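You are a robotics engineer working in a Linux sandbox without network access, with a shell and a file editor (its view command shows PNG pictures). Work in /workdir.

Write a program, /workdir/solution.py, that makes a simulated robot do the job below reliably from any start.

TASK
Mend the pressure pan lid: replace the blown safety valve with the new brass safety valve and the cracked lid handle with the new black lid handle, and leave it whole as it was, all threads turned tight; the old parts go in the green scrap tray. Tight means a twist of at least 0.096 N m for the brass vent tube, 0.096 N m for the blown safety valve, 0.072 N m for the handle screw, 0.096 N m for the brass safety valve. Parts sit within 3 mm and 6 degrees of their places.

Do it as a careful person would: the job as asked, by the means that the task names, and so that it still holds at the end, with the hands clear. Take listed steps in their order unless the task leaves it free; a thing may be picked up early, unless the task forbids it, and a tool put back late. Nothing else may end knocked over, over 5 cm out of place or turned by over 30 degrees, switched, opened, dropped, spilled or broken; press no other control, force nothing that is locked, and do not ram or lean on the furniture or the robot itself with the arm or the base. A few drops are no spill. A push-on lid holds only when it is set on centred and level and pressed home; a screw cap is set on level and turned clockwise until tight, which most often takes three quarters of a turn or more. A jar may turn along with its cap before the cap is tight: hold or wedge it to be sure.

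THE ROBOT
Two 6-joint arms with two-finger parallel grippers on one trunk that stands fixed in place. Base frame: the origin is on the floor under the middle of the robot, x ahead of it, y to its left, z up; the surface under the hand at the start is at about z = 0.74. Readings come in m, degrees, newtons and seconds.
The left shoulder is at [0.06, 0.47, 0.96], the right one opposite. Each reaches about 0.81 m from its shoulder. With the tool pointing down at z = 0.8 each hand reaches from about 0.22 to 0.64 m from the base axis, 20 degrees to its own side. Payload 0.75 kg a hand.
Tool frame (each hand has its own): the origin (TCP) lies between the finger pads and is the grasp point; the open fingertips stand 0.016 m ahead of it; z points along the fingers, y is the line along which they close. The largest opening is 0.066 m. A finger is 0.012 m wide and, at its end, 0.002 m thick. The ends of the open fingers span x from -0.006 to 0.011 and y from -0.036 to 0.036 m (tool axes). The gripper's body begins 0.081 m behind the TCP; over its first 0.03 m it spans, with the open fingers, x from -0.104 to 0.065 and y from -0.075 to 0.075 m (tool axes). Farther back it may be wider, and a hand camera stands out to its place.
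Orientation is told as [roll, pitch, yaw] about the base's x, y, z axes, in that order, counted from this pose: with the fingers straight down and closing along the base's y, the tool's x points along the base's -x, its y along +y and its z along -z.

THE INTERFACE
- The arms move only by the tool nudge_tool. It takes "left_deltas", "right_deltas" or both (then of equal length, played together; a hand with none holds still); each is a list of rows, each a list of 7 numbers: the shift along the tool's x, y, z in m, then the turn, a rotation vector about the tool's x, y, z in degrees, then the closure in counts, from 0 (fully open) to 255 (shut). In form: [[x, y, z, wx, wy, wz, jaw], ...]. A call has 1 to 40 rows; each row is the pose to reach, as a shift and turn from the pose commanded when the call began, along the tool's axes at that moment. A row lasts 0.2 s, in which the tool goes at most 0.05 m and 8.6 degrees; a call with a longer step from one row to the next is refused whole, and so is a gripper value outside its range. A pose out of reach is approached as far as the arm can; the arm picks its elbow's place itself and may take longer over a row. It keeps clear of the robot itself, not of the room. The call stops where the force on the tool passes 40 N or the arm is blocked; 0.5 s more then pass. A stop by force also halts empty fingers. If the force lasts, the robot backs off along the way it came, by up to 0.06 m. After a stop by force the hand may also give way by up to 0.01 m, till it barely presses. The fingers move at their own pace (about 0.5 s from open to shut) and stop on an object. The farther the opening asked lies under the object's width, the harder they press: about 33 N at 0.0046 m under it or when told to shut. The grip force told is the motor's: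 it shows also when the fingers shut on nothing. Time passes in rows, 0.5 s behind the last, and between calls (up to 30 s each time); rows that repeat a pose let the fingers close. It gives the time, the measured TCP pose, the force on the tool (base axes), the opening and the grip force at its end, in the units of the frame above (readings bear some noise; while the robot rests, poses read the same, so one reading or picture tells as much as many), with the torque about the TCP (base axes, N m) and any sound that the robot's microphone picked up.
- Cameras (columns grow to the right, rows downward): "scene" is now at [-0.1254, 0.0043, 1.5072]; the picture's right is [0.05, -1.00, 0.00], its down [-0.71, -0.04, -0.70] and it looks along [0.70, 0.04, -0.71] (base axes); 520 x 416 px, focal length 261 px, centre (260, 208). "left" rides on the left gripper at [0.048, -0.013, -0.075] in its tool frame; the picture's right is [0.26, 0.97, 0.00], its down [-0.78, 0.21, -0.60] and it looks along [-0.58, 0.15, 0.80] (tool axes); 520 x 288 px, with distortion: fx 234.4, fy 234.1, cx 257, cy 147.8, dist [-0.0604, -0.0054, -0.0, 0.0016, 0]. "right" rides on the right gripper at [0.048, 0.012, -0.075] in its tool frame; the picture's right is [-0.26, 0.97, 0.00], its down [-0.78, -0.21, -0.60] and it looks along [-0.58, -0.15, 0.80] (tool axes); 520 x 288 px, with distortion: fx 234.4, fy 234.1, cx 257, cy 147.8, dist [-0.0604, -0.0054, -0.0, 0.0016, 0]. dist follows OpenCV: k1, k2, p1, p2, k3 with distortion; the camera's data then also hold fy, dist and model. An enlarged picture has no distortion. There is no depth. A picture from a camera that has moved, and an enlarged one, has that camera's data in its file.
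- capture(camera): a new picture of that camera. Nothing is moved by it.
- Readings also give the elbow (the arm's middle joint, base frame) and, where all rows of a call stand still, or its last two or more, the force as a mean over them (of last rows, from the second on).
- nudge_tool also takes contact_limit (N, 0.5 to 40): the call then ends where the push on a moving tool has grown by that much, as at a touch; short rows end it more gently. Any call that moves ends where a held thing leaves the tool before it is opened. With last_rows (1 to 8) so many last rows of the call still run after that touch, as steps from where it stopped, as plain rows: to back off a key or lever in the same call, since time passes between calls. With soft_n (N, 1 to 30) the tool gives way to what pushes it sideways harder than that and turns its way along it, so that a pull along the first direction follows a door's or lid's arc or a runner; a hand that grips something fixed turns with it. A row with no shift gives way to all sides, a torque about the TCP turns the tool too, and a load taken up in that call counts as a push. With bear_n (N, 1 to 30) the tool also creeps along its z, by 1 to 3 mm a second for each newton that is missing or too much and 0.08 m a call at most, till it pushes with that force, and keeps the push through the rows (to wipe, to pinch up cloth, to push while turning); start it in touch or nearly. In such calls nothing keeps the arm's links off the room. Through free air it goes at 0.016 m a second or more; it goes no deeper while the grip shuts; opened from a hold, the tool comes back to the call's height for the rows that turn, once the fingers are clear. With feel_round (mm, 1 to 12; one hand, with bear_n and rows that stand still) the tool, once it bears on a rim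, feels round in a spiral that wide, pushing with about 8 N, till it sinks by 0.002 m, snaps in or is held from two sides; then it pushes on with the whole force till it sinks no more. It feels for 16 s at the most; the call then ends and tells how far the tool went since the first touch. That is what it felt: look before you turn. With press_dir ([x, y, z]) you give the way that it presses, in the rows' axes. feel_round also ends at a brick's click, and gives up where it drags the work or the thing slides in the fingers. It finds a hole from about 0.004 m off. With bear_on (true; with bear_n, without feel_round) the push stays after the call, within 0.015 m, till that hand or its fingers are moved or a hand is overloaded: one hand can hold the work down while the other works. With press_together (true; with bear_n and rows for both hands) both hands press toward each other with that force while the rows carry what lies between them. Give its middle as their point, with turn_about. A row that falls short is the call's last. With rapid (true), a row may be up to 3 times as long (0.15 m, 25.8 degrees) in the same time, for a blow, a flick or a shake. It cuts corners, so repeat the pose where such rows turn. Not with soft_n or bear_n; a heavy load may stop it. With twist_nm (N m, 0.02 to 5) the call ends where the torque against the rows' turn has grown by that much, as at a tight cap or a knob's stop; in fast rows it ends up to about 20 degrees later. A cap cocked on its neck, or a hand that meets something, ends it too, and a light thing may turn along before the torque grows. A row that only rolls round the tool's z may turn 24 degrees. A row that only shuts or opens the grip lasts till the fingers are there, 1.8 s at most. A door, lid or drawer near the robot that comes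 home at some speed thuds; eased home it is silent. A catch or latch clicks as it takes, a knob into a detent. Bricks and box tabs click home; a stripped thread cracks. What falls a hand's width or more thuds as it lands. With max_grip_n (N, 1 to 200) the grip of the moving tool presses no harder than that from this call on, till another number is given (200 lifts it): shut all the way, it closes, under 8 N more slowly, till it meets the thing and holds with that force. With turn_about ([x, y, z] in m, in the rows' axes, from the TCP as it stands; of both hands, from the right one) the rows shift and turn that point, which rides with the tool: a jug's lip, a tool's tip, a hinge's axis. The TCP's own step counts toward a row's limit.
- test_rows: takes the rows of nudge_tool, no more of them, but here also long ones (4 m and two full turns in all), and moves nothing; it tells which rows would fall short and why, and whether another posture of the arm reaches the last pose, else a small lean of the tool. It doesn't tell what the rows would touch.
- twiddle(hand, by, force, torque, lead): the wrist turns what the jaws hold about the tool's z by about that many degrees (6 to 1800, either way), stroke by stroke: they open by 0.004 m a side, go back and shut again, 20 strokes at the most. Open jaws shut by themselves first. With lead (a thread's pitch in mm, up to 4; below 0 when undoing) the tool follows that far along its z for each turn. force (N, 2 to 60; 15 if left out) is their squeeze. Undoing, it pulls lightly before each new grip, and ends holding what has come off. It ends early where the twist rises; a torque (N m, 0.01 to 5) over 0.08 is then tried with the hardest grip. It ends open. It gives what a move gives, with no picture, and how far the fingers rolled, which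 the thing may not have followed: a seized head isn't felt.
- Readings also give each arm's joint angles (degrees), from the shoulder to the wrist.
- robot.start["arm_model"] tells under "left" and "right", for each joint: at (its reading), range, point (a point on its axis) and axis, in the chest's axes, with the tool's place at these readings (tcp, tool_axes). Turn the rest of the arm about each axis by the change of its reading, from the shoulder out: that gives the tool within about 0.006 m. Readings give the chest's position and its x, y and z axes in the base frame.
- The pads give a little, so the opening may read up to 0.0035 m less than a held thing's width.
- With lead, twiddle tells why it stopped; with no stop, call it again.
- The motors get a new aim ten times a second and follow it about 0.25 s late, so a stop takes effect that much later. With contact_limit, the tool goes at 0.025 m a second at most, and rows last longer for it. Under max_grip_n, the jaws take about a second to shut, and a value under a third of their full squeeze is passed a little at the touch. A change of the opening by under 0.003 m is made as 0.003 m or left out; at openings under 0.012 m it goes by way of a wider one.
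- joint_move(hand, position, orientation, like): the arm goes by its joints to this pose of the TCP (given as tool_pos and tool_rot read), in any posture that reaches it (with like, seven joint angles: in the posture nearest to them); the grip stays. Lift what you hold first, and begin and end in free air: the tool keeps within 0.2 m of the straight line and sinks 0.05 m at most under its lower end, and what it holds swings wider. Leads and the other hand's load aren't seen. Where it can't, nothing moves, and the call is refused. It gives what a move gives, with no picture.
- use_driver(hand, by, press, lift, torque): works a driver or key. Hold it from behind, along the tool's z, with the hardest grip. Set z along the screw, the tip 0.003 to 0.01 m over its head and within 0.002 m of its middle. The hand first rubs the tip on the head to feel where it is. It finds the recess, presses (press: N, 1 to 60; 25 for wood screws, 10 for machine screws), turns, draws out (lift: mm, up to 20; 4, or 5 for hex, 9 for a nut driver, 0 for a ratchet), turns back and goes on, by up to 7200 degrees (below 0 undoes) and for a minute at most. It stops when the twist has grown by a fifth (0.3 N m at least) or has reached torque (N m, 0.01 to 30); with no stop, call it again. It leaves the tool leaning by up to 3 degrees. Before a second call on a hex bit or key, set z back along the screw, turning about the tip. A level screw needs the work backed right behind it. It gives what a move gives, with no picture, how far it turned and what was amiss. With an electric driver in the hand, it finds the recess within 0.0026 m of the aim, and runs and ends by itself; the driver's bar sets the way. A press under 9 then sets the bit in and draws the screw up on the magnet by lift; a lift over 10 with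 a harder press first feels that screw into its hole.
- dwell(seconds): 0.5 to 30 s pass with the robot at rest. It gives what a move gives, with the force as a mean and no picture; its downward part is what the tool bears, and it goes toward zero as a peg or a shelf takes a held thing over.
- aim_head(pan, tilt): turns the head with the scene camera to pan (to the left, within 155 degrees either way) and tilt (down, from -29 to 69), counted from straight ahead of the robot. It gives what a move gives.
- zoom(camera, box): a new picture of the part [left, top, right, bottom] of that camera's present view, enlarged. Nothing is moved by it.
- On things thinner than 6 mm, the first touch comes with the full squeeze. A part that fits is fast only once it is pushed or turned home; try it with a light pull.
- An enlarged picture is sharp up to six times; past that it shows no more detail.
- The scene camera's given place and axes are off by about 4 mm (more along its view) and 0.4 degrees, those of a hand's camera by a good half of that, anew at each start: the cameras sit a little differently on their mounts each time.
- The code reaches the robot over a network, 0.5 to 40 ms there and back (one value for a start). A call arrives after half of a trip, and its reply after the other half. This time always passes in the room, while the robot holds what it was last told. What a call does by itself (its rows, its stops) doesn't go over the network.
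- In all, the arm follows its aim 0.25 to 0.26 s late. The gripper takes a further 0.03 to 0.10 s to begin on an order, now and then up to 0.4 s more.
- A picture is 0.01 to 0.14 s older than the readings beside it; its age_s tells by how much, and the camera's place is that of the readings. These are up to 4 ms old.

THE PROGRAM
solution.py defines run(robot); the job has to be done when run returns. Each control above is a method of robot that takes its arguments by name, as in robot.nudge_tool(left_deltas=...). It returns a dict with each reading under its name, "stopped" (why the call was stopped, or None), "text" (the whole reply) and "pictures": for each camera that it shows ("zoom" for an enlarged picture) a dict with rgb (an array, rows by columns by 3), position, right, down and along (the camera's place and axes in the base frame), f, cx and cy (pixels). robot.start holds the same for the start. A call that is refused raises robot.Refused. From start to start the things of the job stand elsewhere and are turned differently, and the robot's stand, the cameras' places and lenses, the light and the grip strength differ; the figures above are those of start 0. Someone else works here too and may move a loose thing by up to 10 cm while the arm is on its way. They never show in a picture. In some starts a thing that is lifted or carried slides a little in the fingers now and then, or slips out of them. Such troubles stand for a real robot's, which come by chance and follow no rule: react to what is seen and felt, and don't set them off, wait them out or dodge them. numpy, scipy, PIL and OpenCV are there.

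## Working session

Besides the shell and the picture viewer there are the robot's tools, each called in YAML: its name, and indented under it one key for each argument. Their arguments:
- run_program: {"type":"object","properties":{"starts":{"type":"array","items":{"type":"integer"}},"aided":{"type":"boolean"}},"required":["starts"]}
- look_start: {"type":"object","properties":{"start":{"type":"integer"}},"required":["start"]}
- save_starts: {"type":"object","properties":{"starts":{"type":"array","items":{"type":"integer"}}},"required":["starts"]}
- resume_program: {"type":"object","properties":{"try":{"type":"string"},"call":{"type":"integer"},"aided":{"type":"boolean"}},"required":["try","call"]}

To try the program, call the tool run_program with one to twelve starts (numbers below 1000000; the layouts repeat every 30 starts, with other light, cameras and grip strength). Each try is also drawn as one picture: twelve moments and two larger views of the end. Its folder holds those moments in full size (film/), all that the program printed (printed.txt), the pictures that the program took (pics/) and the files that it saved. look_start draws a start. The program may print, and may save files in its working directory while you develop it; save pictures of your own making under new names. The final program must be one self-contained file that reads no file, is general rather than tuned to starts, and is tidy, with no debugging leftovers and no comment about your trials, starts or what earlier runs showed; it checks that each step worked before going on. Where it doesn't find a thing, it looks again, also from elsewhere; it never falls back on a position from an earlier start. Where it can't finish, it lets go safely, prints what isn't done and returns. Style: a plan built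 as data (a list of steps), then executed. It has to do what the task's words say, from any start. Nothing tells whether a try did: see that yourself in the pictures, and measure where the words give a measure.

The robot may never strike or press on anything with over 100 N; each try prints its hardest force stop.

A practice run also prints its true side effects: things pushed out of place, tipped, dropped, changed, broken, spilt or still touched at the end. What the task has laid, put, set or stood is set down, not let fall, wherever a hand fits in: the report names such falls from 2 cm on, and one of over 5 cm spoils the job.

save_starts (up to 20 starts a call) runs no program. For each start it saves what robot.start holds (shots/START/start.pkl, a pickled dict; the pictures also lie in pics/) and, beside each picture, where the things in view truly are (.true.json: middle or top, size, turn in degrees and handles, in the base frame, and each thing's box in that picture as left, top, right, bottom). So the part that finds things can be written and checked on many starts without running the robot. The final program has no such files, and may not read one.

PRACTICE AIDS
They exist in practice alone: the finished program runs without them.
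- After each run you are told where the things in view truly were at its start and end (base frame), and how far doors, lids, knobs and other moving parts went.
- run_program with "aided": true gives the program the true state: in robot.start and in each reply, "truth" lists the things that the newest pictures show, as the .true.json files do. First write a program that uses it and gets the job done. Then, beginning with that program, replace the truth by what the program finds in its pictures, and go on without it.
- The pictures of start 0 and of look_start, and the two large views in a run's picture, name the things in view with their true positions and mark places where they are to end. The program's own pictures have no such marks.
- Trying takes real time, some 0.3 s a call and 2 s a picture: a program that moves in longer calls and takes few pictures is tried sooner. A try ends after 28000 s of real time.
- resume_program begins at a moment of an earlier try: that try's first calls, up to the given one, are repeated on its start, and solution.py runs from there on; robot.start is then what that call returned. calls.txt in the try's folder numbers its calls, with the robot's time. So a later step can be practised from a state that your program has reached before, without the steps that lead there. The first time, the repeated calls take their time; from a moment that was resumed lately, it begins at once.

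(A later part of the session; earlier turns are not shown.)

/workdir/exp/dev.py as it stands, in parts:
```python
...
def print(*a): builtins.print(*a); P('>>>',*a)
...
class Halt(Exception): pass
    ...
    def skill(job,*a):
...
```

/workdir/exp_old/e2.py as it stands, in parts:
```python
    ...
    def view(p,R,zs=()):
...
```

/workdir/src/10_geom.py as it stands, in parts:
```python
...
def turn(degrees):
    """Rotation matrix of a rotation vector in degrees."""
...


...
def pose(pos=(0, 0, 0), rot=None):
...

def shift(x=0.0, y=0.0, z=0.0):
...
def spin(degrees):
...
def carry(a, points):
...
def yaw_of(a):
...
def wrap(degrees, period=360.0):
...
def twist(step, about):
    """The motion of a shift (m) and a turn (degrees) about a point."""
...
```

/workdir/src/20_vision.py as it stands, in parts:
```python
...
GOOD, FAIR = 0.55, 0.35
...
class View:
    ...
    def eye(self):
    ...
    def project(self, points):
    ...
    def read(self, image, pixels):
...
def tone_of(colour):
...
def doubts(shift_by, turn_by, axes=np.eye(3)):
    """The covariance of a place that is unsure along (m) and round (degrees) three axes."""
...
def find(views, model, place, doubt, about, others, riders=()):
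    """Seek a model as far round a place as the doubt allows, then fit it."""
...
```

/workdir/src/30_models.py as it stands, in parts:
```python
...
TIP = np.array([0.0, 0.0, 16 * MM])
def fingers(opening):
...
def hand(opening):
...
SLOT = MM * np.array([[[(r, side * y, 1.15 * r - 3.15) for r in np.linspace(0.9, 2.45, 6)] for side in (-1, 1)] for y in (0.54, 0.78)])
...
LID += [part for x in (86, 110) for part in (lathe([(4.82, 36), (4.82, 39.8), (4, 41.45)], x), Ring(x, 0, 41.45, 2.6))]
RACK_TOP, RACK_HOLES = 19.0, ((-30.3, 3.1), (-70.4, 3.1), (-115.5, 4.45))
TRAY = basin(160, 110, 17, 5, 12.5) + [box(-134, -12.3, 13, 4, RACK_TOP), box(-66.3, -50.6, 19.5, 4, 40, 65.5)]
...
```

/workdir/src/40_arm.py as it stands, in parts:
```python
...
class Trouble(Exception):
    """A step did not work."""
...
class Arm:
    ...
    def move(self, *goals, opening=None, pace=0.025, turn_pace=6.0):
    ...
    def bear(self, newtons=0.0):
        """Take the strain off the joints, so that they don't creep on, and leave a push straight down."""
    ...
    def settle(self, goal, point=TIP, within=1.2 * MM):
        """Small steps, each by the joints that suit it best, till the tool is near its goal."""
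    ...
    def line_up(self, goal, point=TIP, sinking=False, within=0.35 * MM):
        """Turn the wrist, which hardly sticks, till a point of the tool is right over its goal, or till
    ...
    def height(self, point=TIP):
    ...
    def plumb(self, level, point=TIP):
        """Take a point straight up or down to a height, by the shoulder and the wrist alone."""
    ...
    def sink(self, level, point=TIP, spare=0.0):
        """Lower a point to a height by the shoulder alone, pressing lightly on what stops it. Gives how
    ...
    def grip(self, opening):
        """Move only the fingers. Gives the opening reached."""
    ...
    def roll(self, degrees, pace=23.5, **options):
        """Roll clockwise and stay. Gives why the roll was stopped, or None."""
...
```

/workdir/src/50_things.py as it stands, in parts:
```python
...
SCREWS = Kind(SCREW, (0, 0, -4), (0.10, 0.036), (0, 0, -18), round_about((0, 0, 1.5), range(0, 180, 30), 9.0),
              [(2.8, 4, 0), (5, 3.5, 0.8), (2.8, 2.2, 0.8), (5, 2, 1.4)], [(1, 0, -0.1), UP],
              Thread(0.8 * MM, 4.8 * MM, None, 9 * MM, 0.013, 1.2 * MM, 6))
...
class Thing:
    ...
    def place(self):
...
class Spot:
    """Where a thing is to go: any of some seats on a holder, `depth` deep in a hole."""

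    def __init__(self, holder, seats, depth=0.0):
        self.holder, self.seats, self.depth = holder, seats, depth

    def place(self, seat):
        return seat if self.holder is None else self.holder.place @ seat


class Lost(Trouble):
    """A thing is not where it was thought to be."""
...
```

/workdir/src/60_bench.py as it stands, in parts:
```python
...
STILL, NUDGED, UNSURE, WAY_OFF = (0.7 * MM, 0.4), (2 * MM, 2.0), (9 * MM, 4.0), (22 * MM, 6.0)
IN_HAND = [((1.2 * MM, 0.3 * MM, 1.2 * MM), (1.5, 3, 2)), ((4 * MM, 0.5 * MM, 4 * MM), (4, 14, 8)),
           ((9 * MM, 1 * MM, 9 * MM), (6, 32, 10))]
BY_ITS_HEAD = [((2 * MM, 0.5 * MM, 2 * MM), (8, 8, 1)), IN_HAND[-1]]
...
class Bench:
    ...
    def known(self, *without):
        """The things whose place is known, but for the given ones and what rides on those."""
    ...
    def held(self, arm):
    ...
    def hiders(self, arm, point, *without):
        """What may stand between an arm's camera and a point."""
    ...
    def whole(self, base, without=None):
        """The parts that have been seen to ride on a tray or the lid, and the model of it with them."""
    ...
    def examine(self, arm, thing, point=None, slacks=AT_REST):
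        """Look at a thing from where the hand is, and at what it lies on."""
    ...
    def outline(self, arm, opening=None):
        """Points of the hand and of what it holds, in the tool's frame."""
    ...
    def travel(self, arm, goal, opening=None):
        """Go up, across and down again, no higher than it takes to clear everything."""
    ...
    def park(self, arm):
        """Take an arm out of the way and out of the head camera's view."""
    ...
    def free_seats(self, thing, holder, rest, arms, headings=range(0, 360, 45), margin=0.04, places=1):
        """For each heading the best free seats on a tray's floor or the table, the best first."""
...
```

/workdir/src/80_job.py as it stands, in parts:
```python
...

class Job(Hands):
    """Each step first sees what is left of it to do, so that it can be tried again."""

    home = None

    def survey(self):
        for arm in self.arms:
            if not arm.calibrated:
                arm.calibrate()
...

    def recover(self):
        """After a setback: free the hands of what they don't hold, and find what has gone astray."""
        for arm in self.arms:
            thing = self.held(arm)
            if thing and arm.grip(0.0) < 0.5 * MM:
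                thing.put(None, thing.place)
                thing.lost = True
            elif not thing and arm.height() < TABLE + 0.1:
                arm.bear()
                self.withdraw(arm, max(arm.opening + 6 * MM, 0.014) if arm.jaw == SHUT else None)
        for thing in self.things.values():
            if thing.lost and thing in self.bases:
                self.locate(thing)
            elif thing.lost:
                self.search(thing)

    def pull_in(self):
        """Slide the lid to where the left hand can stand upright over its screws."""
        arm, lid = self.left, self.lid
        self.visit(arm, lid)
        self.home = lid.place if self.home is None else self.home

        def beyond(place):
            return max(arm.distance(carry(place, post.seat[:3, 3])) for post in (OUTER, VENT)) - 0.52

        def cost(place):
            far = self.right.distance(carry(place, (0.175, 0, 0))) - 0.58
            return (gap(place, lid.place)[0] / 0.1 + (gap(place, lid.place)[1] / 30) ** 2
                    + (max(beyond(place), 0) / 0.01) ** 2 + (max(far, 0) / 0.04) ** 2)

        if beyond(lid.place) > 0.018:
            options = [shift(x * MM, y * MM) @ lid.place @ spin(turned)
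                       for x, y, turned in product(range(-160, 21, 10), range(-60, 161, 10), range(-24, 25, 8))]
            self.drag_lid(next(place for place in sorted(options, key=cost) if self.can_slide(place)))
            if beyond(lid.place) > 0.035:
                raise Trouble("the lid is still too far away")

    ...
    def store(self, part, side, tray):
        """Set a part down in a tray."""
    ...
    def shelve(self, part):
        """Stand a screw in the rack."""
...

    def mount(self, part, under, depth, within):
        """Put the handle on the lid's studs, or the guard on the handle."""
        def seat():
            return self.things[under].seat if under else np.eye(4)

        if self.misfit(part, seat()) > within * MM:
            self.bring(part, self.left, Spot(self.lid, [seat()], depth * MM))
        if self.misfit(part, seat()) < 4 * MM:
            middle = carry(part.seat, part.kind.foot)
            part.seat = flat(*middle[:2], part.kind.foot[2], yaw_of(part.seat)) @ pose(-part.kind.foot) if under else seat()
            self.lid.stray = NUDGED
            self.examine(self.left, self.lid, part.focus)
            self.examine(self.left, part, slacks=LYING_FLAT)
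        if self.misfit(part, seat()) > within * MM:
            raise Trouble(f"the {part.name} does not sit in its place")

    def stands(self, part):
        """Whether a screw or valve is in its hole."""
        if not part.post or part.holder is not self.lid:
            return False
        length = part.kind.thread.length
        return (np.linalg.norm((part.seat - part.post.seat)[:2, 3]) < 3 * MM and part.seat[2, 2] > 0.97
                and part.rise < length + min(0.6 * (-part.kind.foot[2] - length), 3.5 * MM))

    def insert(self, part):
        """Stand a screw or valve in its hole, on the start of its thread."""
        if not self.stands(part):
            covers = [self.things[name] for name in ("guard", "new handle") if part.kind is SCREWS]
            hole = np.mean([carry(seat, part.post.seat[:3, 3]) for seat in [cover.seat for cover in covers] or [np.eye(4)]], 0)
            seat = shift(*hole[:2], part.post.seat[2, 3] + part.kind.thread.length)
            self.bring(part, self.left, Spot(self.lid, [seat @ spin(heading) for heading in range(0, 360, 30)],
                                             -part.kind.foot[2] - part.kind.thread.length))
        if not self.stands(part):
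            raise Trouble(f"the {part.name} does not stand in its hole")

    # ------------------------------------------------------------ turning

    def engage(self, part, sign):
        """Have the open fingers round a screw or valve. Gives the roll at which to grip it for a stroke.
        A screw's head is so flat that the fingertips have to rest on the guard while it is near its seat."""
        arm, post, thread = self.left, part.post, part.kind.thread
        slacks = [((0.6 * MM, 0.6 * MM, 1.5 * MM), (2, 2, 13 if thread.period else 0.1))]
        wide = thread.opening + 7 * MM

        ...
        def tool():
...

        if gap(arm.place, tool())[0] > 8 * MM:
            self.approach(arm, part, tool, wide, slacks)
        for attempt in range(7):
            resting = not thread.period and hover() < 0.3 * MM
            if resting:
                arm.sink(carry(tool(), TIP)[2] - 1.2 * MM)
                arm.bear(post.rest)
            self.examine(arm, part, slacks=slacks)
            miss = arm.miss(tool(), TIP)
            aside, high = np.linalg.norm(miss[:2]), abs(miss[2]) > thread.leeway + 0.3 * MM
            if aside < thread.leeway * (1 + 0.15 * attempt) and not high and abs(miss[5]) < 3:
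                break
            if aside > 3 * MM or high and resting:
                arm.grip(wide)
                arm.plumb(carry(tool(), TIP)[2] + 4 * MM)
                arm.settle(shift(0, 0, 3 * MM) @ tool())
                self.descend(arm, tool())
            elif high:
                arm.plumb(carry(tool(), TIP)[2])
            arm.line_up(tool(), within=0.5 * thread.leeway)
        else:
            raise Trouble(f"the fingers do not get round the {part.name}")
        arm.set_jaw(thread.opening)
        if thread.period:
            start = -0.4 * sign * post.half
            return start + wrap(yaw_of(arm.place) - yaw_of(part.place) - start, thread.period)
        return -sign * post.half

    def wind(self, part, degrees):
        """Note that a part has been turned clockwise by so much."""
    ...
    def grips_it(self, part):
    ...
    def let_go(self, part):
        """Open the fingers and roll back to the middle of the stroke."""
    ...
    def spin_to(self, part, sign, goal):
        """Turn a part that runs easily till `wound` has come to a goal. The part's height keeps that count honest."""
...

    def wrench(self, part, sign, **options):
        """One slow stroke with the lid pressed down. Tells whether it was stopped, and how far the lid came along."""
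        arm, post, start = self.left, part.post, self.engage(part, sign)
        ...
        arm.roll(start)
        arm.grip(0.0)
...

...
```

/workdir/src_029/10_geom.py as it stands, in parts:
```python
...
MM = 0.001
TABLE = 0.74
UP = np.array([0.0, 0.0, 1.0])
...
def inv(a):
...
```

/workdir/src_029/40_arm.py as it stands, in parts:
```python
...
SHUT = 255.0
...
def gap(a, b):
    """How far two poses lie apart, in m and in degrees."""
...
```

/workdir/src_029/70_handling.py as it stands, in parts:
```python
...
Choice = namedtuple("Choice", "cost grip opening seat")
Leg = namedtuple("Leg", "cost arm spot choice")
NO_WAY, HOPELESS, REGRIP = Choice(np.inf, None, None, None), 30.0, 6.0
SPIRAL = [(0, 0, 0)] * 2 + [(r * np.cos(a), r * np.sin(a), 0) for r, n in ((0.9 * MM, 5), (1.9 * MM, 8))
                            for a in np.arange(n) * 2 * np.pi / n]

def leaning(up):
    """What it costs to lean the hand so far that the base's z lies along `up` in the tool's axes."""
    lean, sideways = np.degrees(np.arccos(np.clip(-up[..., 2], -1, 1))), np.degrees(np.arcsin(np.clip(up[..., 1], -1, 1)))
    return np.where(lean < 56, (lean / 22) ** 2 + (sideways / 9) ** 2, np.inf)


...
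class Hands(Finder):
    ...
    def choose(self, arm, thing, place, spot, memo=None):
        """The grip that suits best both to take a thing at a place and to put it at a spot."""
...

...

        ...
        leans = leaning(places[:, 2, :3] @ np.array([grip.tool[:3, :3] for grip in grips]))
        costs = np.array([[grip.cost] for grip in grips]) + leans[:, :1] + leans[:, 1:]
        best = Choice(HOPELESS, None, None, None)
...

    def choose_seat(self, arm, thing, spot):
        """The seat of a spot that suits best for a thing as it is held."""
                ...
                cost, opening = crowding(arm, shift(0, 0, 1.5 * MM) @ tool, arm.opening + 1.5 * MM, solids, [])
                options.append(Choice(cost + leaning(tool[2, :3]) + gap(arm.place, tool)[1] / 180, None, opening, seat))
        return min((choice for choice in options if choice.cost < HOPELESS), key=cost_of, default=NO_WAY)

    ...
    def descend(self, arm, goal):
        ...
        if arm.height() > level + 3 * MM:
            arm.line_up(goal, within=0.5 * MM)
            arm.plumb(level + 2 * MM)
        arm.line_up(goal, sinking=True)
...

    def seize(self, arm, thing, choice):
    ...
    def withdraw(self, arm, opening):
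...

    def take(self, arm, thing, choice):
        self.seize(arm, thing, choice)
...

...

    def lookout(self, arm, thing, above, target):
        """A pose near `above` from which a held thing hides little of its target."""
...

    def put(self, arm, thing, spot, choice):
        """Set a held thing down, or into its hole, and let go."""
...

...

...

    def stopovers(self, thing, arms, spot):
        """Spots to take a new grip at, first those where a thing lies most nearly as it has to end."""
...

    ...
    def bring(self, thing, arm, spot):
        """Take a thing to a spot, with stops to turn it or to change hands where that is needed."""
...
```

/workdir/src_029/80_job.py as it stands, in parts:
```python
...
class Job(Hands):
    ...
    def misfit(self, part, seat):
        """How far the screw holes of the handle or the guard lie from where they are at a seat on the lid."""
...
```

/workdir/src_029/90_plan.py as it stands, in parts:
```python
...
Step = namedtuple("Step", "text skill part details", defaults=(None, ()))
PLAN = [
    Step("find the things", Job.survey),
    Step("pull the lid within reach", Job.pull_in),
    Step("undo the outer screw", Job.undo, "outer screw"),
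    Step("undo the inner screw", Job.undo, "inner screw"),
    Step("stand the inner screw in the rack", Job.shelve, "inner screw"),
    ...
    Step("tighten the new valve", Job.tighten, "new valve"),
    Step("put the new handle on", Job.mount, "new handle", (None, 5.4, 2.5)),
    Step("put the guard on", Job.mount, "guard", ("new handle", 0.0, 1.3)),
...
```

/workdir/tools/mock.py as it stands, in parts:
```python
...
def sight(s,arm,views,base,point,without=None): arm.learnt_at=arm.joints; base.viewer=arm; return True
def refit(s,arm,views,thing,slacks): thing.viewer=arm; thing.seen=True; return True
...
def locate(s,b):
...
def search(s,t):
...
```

```bash
cd /workdir && cat > /tmp/w/ed.py <<'E'
def edit(p,*pairs):
    p='/workdir/'+p; s=open(p).read()
    for a,b in pairs:
        assert s.count(a)==1,(p,a,s.count(a))
        s=s.replace(a,b)
    open(p,'w').write(s)
def cut(p,a,b,new):
    p='/workdir/'+p; s=open(p).read(); assert s.count(a)==1,(a,s.count(a)); i=s.index(a); j=s.index(b,i) if b else len(s); open(p,'w').write(s[:i]+new+s[j:])
E
python3 - <<'E'
exec(open('/tmp/w/ed.py').read())
H='src/70_handling.py'
cut(H,"SPIRAL = [","\n\ndef leaning","SPIRAL = [(0, 0, 0)] * 3 + [(MM * np.cos(a), MM * np.sin(a), 0) for a in np.arange(5) * 4 * np.pi / 5]\n")
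edit(H,
("        costs = np.array([[grip.cost] for grip in grips]) + leans[:, :1] + leans[:, 1:]","        costs = np.array([[grip.cost] for grip in grips]) + leans[:, :1] + spot.fuss * leans[:, 1:]"),
("options.append(Choice(cost + leaning(tool[2, :3]) + gap(","options.append(Choice(cost + spot.fuss * leaning(tool[2, :3]) + gap("),
("            arm.line_up(goal, within=0.5 * MM)\n","            arm.line_up(goal, within=0.7 * MM)\n"),
)
edit('src/50_things.py',("        self.holder, self.seats, self.depth = holder, seats, depth\n","        self.holder, self.seats, self.depth = holder, seats, depth\n        self.fuss = 2.2 if depth else 1.0\n"),
('"""Where a thing is to go: any of some seats on a holder, `depth` deep in a hole."""','"""Where a thing is to go: any of some seats on a holder, `depth` deep in a hole. A hole wants an upright hand."""'))
cut(H,"    def take(self, arm, thing, choice):","    def lookout(",'''    def grasp(self, arm, thing, choice):
        """Close the fingers on a part, which they draw to their middle."""
        self.seize(arm, thing, choice)
        line, thing.hints = arm.place[:3, 1], [(thing.holder, thing.seat)]
        off = carry(arm.place, (0, 0, 0.01)) - carry(thing.place @ choice.grip.tool, (0, 0, 0.01))
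        thing.put(arm, pose(line * (line @ off)) @ thing.place)

    def take(self, arm, thing, choice):
        holder = thing.holder
        self.grasp(arm, thing, choice)
        start = arm.place
        if holder is self.lid and thing.post:
            arm.plumb(arm.height() + 9 * MM)
            if self.lid_follows(arm, start):
                arm.plumb(carry(start, TIP)[2] + MM)
                arm.bear()
                thing.holder, thing.seat = thing.hints[0]
                thing.wound, holder.stray = max(thing.wound, 0.0) + 200, UNSURE
                self.withdraw(arm, choice.opening)
                raise Trouble(f"the {thing.name} is not free yet")
        thing.wound = 0.0
        if holder:
            holder.stray = NUDGED
        arm.plumb(carry(start, TIP)[2] + 0.024)
        self.check_hold(arm, thing)

    def lid_follows(self, arm, start):
        """Whether the lid has come up with a part that was gripped at `start`, and hangs from it."""
        lid, point = self.lid, carry(start, TIP)
        views, (riders, model) = arm.views(point, 0.10), self.whole(lid)
        others, about = self.hiders(arm, point, lid, *riders), carry(inv(lid.place), point)
        rise = carry(arm.place, TIP) - point
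        tipped = lid.place @ twist(np.r_[0, 0, 0, 0, -np.degrees(rise[2] / (about[0] + 0.098)), 0], about)
        still, lifted = (find(views, model, place, doubts(1.2 * MM, 1.0), about, others) for place in (lid.place, pose(rise) @ tipped))
        return lifted.score > max(still.score + 0.05, FAIR) and (carry(lifted.place, about) - point)[2] > 0.6 * rise[2]

    def check_hold(self, arm, thing, views=None):
        """See how a thing sits in the fingers."""
        if arm.opening < 0.5 * MM:
            raise Trouble(f"the {thing.name} has slipped out of the fingers")
        slacks = BY_ITS_HEAD if thing.kind is SCREWS else IN_HAND
        if not self.refit(arm, views or arm.views(thing.focus, thing.kind.spans[-1]), thing, slacks):
            raise Trouble(f"the {thing.name} has shifted in the fingers")

''')
cut(H,"    def put(self, arm, thing, spot, choice):","    def stopovers(",'''    def compare(self, arm, thing, base, target):
        """See a held thing and the place where it is to go in the same pictures."""
        views = arm.views(carry(thing.place, thing.kind.foot), *thing.kind.spans)
        self.sight(arm, views, base, target)
        self.check_hold(arm, thing, views[::-1])

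    def put(self, arm, thing, spot, choice):
        """Set a held thing down, or into its hole, and let go."""
        base, seat, depth = spot.holder, choice.seat, spot.depth
        exact = base is self.lid or depth > 0

        def goal(height):
            return shift(0, 0, depth + height) @ spot.place(seat) @ inv(thing.seat)

        def foot():
            return carry(thing.seat, thing.kind.foot)

        def mouth():
            return carry(spot.place(seat), thing.kind.foot) + depth * UP

        def sinks(by, rest, spare=0.0):
            return arm.sink(mouth()[2] - by, foot(), spare) < rest

        thing.hints = [(base, seat)] + thing.hints[-1:]
        self.travel(arm, self.lookout(arm, thing, goal(0.035), mouth()))
        if base and not self.sight(arm, arm.views(mouth(), 0.16, 0.06), base, mouth()):
            raise Lost(base)
        self.check_hold(arm, thing)
        self.travel(arm, goal(0.022))
        arm.move(goal(7 * MM), pace=0.006)
        for nudge in SPIRAL:
            arm.settle(goal(3.5 * MM), foot())
            for _ in range(3 * exact):
                self.compare(arm, thing, base, mouth())
                if np.abs(arm.miss(goal(3.5 * MM), foot()) / ([2 * MM] * 3 + [2.5] * 3)).max() < 1:
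                    break
                arm.settle(goal(3.5 * MM), foot())
            arm.line_up(pose(nudge) @ goal(0), foot(), sinking=True, within=(0.35 if depth else 1.0) * MM)
            if not depth:
                sinks(0.7 * MM, 0)
                break
            if sinks(3.2 * MM, 1.6 * MM):
                if depth > 5.2 * MM:
                    arm.plumb(mouth()[2] - depth + MM, foot())
                if sinks(depth, max(2 * MM, depth / 3), spare=MM):
                    break
            arm.plumb(mouth()[2] + 3.5 * MM, foot())
        else:
            raise Trouble(f"the {thing.name} does not go into its place")
        if exact and not depth:
            self.trim(arm, thing)
        off = carry(spot.place(seat), thing.kind.foot) - carry(arm.place, foot())
        self.release(arm, thing, base, off if depth else off * UP, choice.opening)

    def release(self, arm, thing, base, off, opening):
        """Let go of a thing, which then lies `off` from where it was held, and see that it does."""
        arm.bear(2)
        thing.put(base, pose(off) @ thing.place)
        self.withdraw(arm, opening)
        if base:
            base.stray = NUDGED
        self.examine(arm, thing)

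    def trim(self, arm, thing):
        """Slide a held part that rests on the lid till it is seen to be in its place."""
        for _ in range(4):
            arm.bear()
            self.compare(arm, thing, self.lid, carry(self.lid.place, thing.kind.foot))
            goal, foot = self.lid.place @ inv(thing.seat), carry(thing.seat, thing.kind.foot)
            if np.abs(arm.miss(goal, foot)[[0, 1, 5]] / (0.6 * MM, 0.6 * MM, 1.2)).max() < 1:
                return
            arm.line_up(goal, foot)

    def straighten(self, arm, thing):
        """Push a part that lies askew on the lid into its place."""
        choice = self.choose(arm, thing, thing.place, Spot(self.lid, [np.eye(4)]))
        if choice is NO_WAY:
            raise Trouble(f"the fingers have no room at the {thing.name}")
        self.grasp(arm, thing, choice)
        self.trim(arm, thing)
        self.release(arm, thing, self.lid, np.zeros(3), choice.opening)

    def set_down(self, arm, thing):
        """Free a hand: where the thing lies best, or else on the table just as it is held."""
        arm.bear()
        with suppress(Trouble):
            arm.plumb(arm.height() + 0.012)
            self.check_hold(arm, thing)
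            stops = self.stopovers(thing, [arm], Spot(self.lid, [np.eye(4)]))
            legs = [Leg(choice.cost + REGRIP * (not stop.depth), arm, stop, choice)
                    for stop in stops for choice in [self.choose_seat(arm, thing, stop)] if choice is not NO_WAY]
            for leg in sorted(legs, key=cost_of)[:2]:
                with suppress(Trouble):
                    if thing.holder is arm:
                        self.put(arm, thing, leg.spot, leg.choice)
        if thing.holder is arm and arm.grip(0.0) > 0.5 * MM:
            with suppress(Trouble):
                way = carry(self.free_seats(thing, None, thing.kind.rests[0], [arm], [0], 0.07)[0] - thing.place, thing.kind.middle)
                self.travel(arm, shift(*way[:2], TABLE + 0.025 - carry(arm.place, self.outline(arm))[:, 2].min()) @ arm.place)
            for level in np.arange(arm.height(), TABLE + 2 * MM, -4 * MM):
                if arm.sink(level) > 3.5 * MM:
                    break
            arm.bear()
            arm.grip(arm.opening + 0.012)
        if thing.holder is arm:
            thing.put(None, thing.place)
            thing.lost = True

''')
J='src/80_job.py'
cut(J,"    def recover(self):","    def pull_in(",'''    def empty_hands(self):
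        for arm in self.arms:
            thing = self.held(arm)
            if thing:
                self.set_down(arm, thing)
            if arm.height() < TABLE + 0.1:
                arm.bear()
                self.withdraw(arm, max(arm.opening + 6 * MM, 0.014) if arm.jaw == SHUT else None)

    def recover(self):
        """After a setback: free the hands, and find what has gone astray."""
        self.empty_hands()
        for thing in self.things.values():
            if thing.lost and thing in self.bases:
                self.locate(thing)
            elif thing.lost:
                self.search(thing)

''')
cut(J,"    def mount(self, part, under, depth, within):","    def stands(",'''    def mount(self, part):
        """Put the handle on the lid's studs, or the guard on the handle. What lies over it has to come off first."""
        handle, guard = self.things["new handle"], self.things["guard"]
        screws = [thing for thing in self.known() if thing.kind is SCREWS and thing.holder is self.lid]
        if part is guard:
            self.mount(handle)
        for attempt in range(4):
            if self.misfit(part) < (1.3 + 0.3 * attempt if part is guard else 3.0) * MM:
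                return
            if part is guard and self.misfit(part) < 9 * MM:
                self.straighten(self.left, part)
            else:
                for screw in screws:
                    self.shelve(screw)
                if part is handle and guard.holder is self.lid:
                    self.store(guard, "left", "repair tray")
                self.bring(part, self.left, Spot(self.lid, [np.eye(4)], 0.0 if part is guard else STUDS))
            self.examine(self.left, self.lid, part.focus)
        raise Trouble(f"the {part.name} does not sit in its place")

''')
edit('src/30_models.py',("RACK_TOP, RACK_HOLES =","STUDS = 5.4 * MM\nRACK_TOP, RACK_HOLES ="))
cut(J,"    def insert(self, part):","    # ------------------------------------------------------------ turning",'''    def insert(self, part):
        """Stand a screw or valve in its hole, on the start of its thread."""
        if not self.stands(part):
            hole, thread = part.post.seat[:3, 3], part.kind.thread
            if part.kind is SCREWS:
                self.mount(self.things["guard"])
                hole = (hole + carry(self.things["guard"].seat, hole)) / 2
            seat = shift(*hole[:2], part.post.seat[2, 3] + thread.length)
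            self.bring(part, self.left, Spot(self.lid, [seat @ spin(heading) for heading in range(0, 360, 30)],
                                             -part.kind.foot[2] - thread.length))
        if not self.stands(part):
            raise Trouble(f"the {part.name} does not stand in its hole")

''')
edit(J,("""            self.examine(arm, part, slacks=slacks)
            miss = arm.miss(tool(), TIP)
            aside, high = np.linalg.norm(miss[:2]), abs(miss[2]) > thread.leeway + 0.3 * MM
""","""            view = self.examine(arm, part, slacks=slacks)[-1]
            miss = arm.miss(tool(), TIP)
            aside, high = np.linalg.norm(miss[:2]), abs(miss[2]) > thread.leeway * (1.5 if resting else 1.1) + 0.1 * MM * attempt
"""),
("""            return start + wrap(yaw_of(arm.place) - yaw_of(part.place) - start, thread.period)
""","""            return start + wrap(yaw_of(arm.place) - yaw_of(part.place) - start, thread.period)
        part.slots = slots(view, pose(carry(part.place, (0, 0, 4 * MM)), self.lid.place[:3, :3]))
"""),
("arm.line_up(tool(), within=0.5 * thread.leeway)","arm.line_up(tool(), within=0.45 * thread.leeway)"),
("class Job(Hands):",'''def slots(view, head):
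    """For each degree of a quarter turn, how clearly a picture shows the cross in a screw's head turned so far."""
    points = np.array([carry(head @ spin(angle), SLOT) for angle in range(360)])
    tone = tone_of(view.read(view.smooth, view.project(points).reshape(360, -1, 2))).reshape(*points.shape).mean(-1)
    return np.sqrt(np.abs((tone[:, 1] - tone[:, 0]).mean(2))).reshape(4, 90, 2).mean((0, 2))


def turn_between(before, after):
    """How far a screw has turned clockwise between two such looks, within a quarter turn."""
    return wrap(np.argmax([before ** 6 @ np.roll(after, angle) ** 6 for angle in range(90)]), 90)


class Job(Hands):'''))
cut(J,"    def wrench(self, part, sign, **options):",None,'''    def wrench(self, part, sign, needed):
        """Slow strokes with the lid pressed down: clockwise till so many have met the part's seat, the other way
        till so many have turned it. At its seat a valve stops the wrist or takes the lid along, and a screw
        stays behind in the fingers."""
        arm, post, thread = self.left, part.post, part.kind.thread
        start, count = self.engage(part, sign), 0
        for _ in range(int(700 / post.half)):
            heading, before, touching = yaw_of(self.lid.place), part.slots, arm.touching
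            arm.roll(start)
            arm.grip(0.0)
            sound, stopped, rolled = self.grips_it(part), None, 0.0
            if sound:
                arm.bear(thread.press)
                rolled = yaw_of(arm.place)
                stopped = arm.roll(sign * post.half - start, pace=5.0, **(dict(twist_nm=TWIST) if sign > 0 else {}))
                sound, rolled = self.grips_it(part), wrap(rolled - yaw_of(arm.place))
                self.wind(part, rolled)
                arm.bear(post.rest if touching else 0)
            self.let_go(part)
            self.lid.stray = (2 * MM, 0.5 * post.half)
            start = self.engage(part, sign)
            if thread.period:
                turned = rolled - wrap(heading - yaw_of(self.lid.place))
                stuck = stopped or abs(rolled - turned) > 8
            else:
                turned = sign * (wrap(sign * turn_between(before, part.slots) - 20, 90) + 20)
                stuck = abs(turned) < (6 if sign > 0 else 20)
            part.wound += turned - rolled
            if sound:
                count = count + 1 if bool(stuck) == (sign > 0) else max(count - 2, 0)
            if count == needed:
                return
        raise Trouble(f"the {part.name} does not {'get tight' if sign > 0 else 'come loose'}")

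    def undo(self, part):
        """Unscrew a part till it stands loose in its hole."""
        if self.stands(part) and part.wound > -0.1 * part.full - 220:
            if part.wound > part.full - 270:
                self.wrench(part, -1, 1 if part.kind.thread.period else 2)
            self.spin_to(part, -1, -0.1 * part.full - 220)
            self.withdraw(self.left, part.kind.thread.opening)

    def run_down(self, part):
        """Screw a part in till shortly before its seat."""
        self.insert(part)
        self.spin_to(part, 1, part.full - 130)

    def tighten(self, part):
        """Turn a part on till it is tight on its seat. One that sticks before its seat has to come out again."""
        self.run_down(part)
        self.wrench(part, 1, 2 if part.kind.thread.period else 5)
        if part.rise > 2 * MM:
            self.shelve(part)
            raise Trouble(f"the {part.name} stuck before its seat")
        part.seat, part.wound = part.post.seat @ spin(yaw_of(part.seat)), part.full
        self.withdraw(self.left, part.kind.thread.opening)
''')
edit(J,("def slots(view, head):","TWIST = 0.2\n\n\ndef slots(view, head):"))
cut('src/90_plan.py','    Step("put the new handle on"',None,'''    Step("put the new handle on", Job.mount, "new handle"),
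    Step("put the guard on", Job.mount, "guard"),
    Step("stand the inner screw in its hole", Job.insert, "inner screw"),
    Step("stand the outer screw in its hole", Job.insert, "outer screw"),
    Step("screw the outer screw in", Job.run_down, "outer screw"),
    Step("screw the inner screw in", Job.run_down, "inner screw"),
    Step("tighten the inner screw", Job.tighten, "inner screw"),
    Step("tighten the outer screw", Job.tighten, "outer screw"),
    Step("slide the lid back", Job.put_back),
]
TRIES = 6


def execute(job, plan):
    """Work through the steps, each with several tries. Gives those that are left."""
    left, setbacks, shaken = list(plan), Counter(), False
    while left and setbacks[left[0].text] < TRIES:
        step = left[0]
        try:
            if shaken:
                job.recover()
            step.skill(job, *([job.things[step.part]] if step.part else []), *step.details)
            left, shaken = left[1:], False
        except (Trouble, job.link.robot.Refused) as trouble:
            print(f"Setback in '{step.text}': {trouble}")
            setbacks[step.text] += 1
            shaken = True
    return left


def leave(job):
    """Let go of everything and take the hands away."""
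    with suppress(Trouble, job.link.robot.Refused):
        job.empty_hands()
    for arm in job.arms:
        with suppress(Trouble, job.link.robot.Refused):
            job.park(arm)


def run(robot):
    job = Job(robot)
    left = execute(job, PLAN)
    leave(job)
    print("Not done: " + "; ".join(step.text for step in left) if left else "The lid is mended.")
''')
E
sed -n 25,71p tools/mock.py | cut -c1-260
```

```text
        jaw=rows[-1][6]; s.now[side+'_opening']=np.interp(-jaw,[-255,-210,-200,-150,-80,0],[0,11.8,14,26.9,45.1,66.1])*MM
        if jaw==255: s.now[side+'_opening']=WIDTH[side]
        s.now['stopped']='twist' if 'twist_nm' in k else None
        return dict(s.now)
WIDTH={}
def views(s,point,*spans): JOB.link.robot.pics+=len(spans); return [None]*len(spans)
Arm.views=views; Arm.calibrate=lambda s:None
def sight(s,arm,views,base,point,without=None): arm.learnt_at=arm.joints; base.viewer=arm; return True
def refit(s,arm,views,thing,slacks): thing.viewer=arm; thing.seen=True; return True
Bench.sight=sight; Bench.refit=refit
Job.lid_follows=lambda *a:False
def locate(s,b):
    s.park(s.left); s.park(s.right)
    l=LAY[{'lid':'lid','repair tray':'tray','scrap tray':'scrap'}[b.name]].copy(); l[2,3]=0.74; b.seat=l
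def map_table(s):
    x=s.tray.place[0,3]; s.edges=np.array([[-1,0,x-0.23],[0,1,-s.tray.place[1,3]-0.22],[1,0,-x-0.2]])
def search(s,t):
    v=LAY['valve'] or dict(centre=(0.45,0.57,0.749),yaw=0,tilt=0)
    R=turn((0,0,v['yaw']))@turn((v['tilt'],0,0)); t.seat=pose(np.array(v['centre'])-R@(0,0,0.0025)+(0,0,0.0005),R); t.lost=False
Job.locate=locate; Job.map_table=map_table; Job.search=search
_seize=Hands.seize
def lean(T): return round(angle_between(T[:3,2],-UP))
def seize(s,arm,thing,c):
    WIDTH[arm.side]=c.grip.width-0.0013; T=thing.place@c.grip.tool
    if V: print('   take',arm.side,thing.name,'cost %.1f'%c.cost,'lean',lean(T),'open',round(c.opening*1e3),'tip',carry(c.grip.tool,TIP)*1e3,'q',arm.posture(T).round())
    _seize(s,arm,thing,c)
Hands.seize=seize
_put=Hands.put
def put(s,arm,thing,spot,c):
    T=spot.place(c.seat)@inv(thing.seat)
    if V: print('   put',arm.side,thing.name,spot.holder and spot.holder.name,c.seat[:3,3]*1e3,round(yaw_of(c.seat)),'cost %.1f'%c.cost,'lean',lean(T),'open',round(c.opening*1e3),'q',arm.posture(T).round())
    else: print(' ',thing.name.split()[0]+thing.name.split()[-1][0],'%.0f/%d'%(c.cost,lean(T)),end='')
    _put(s,arm,thing,spot,c)
Hands.put=put
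_eng=Job.engage
def eng(s,part,sign): WIDTH['left']=0.017 if part.kind is VALVES else 0.0077; return _eng(s,part,sign)
Job.engage=eng
V='-v' in sys.argv
for n in [int(a) for a in sys.argv[1:] if a[0]!='-']:
    LAY=layout(n); r=Robot(n); JOB=Job(r); t0=time.time(); print(n,end=' ')
    for st in PLAN:
        t=time.time(); L=JOB.lid.seat
        left=execute(JOB,[st])
        if st.skill is Job.pull_in: print('drag',((JOB.lid.seat-L)[:2,3]*1e3).round(),round(yaw_of(JOB.lid.seat)-yaw_of(L)),end=' ')
        if V: print(st.text,'sim',round(r.t),'calls',r.calls,'pics',r.pics,'cpu %.1f'%(time.time()-t))
        if left: print('FAILED',st.text); break
    print(' sim',round(r.t),'cpu',round(time.time()-t0))
```

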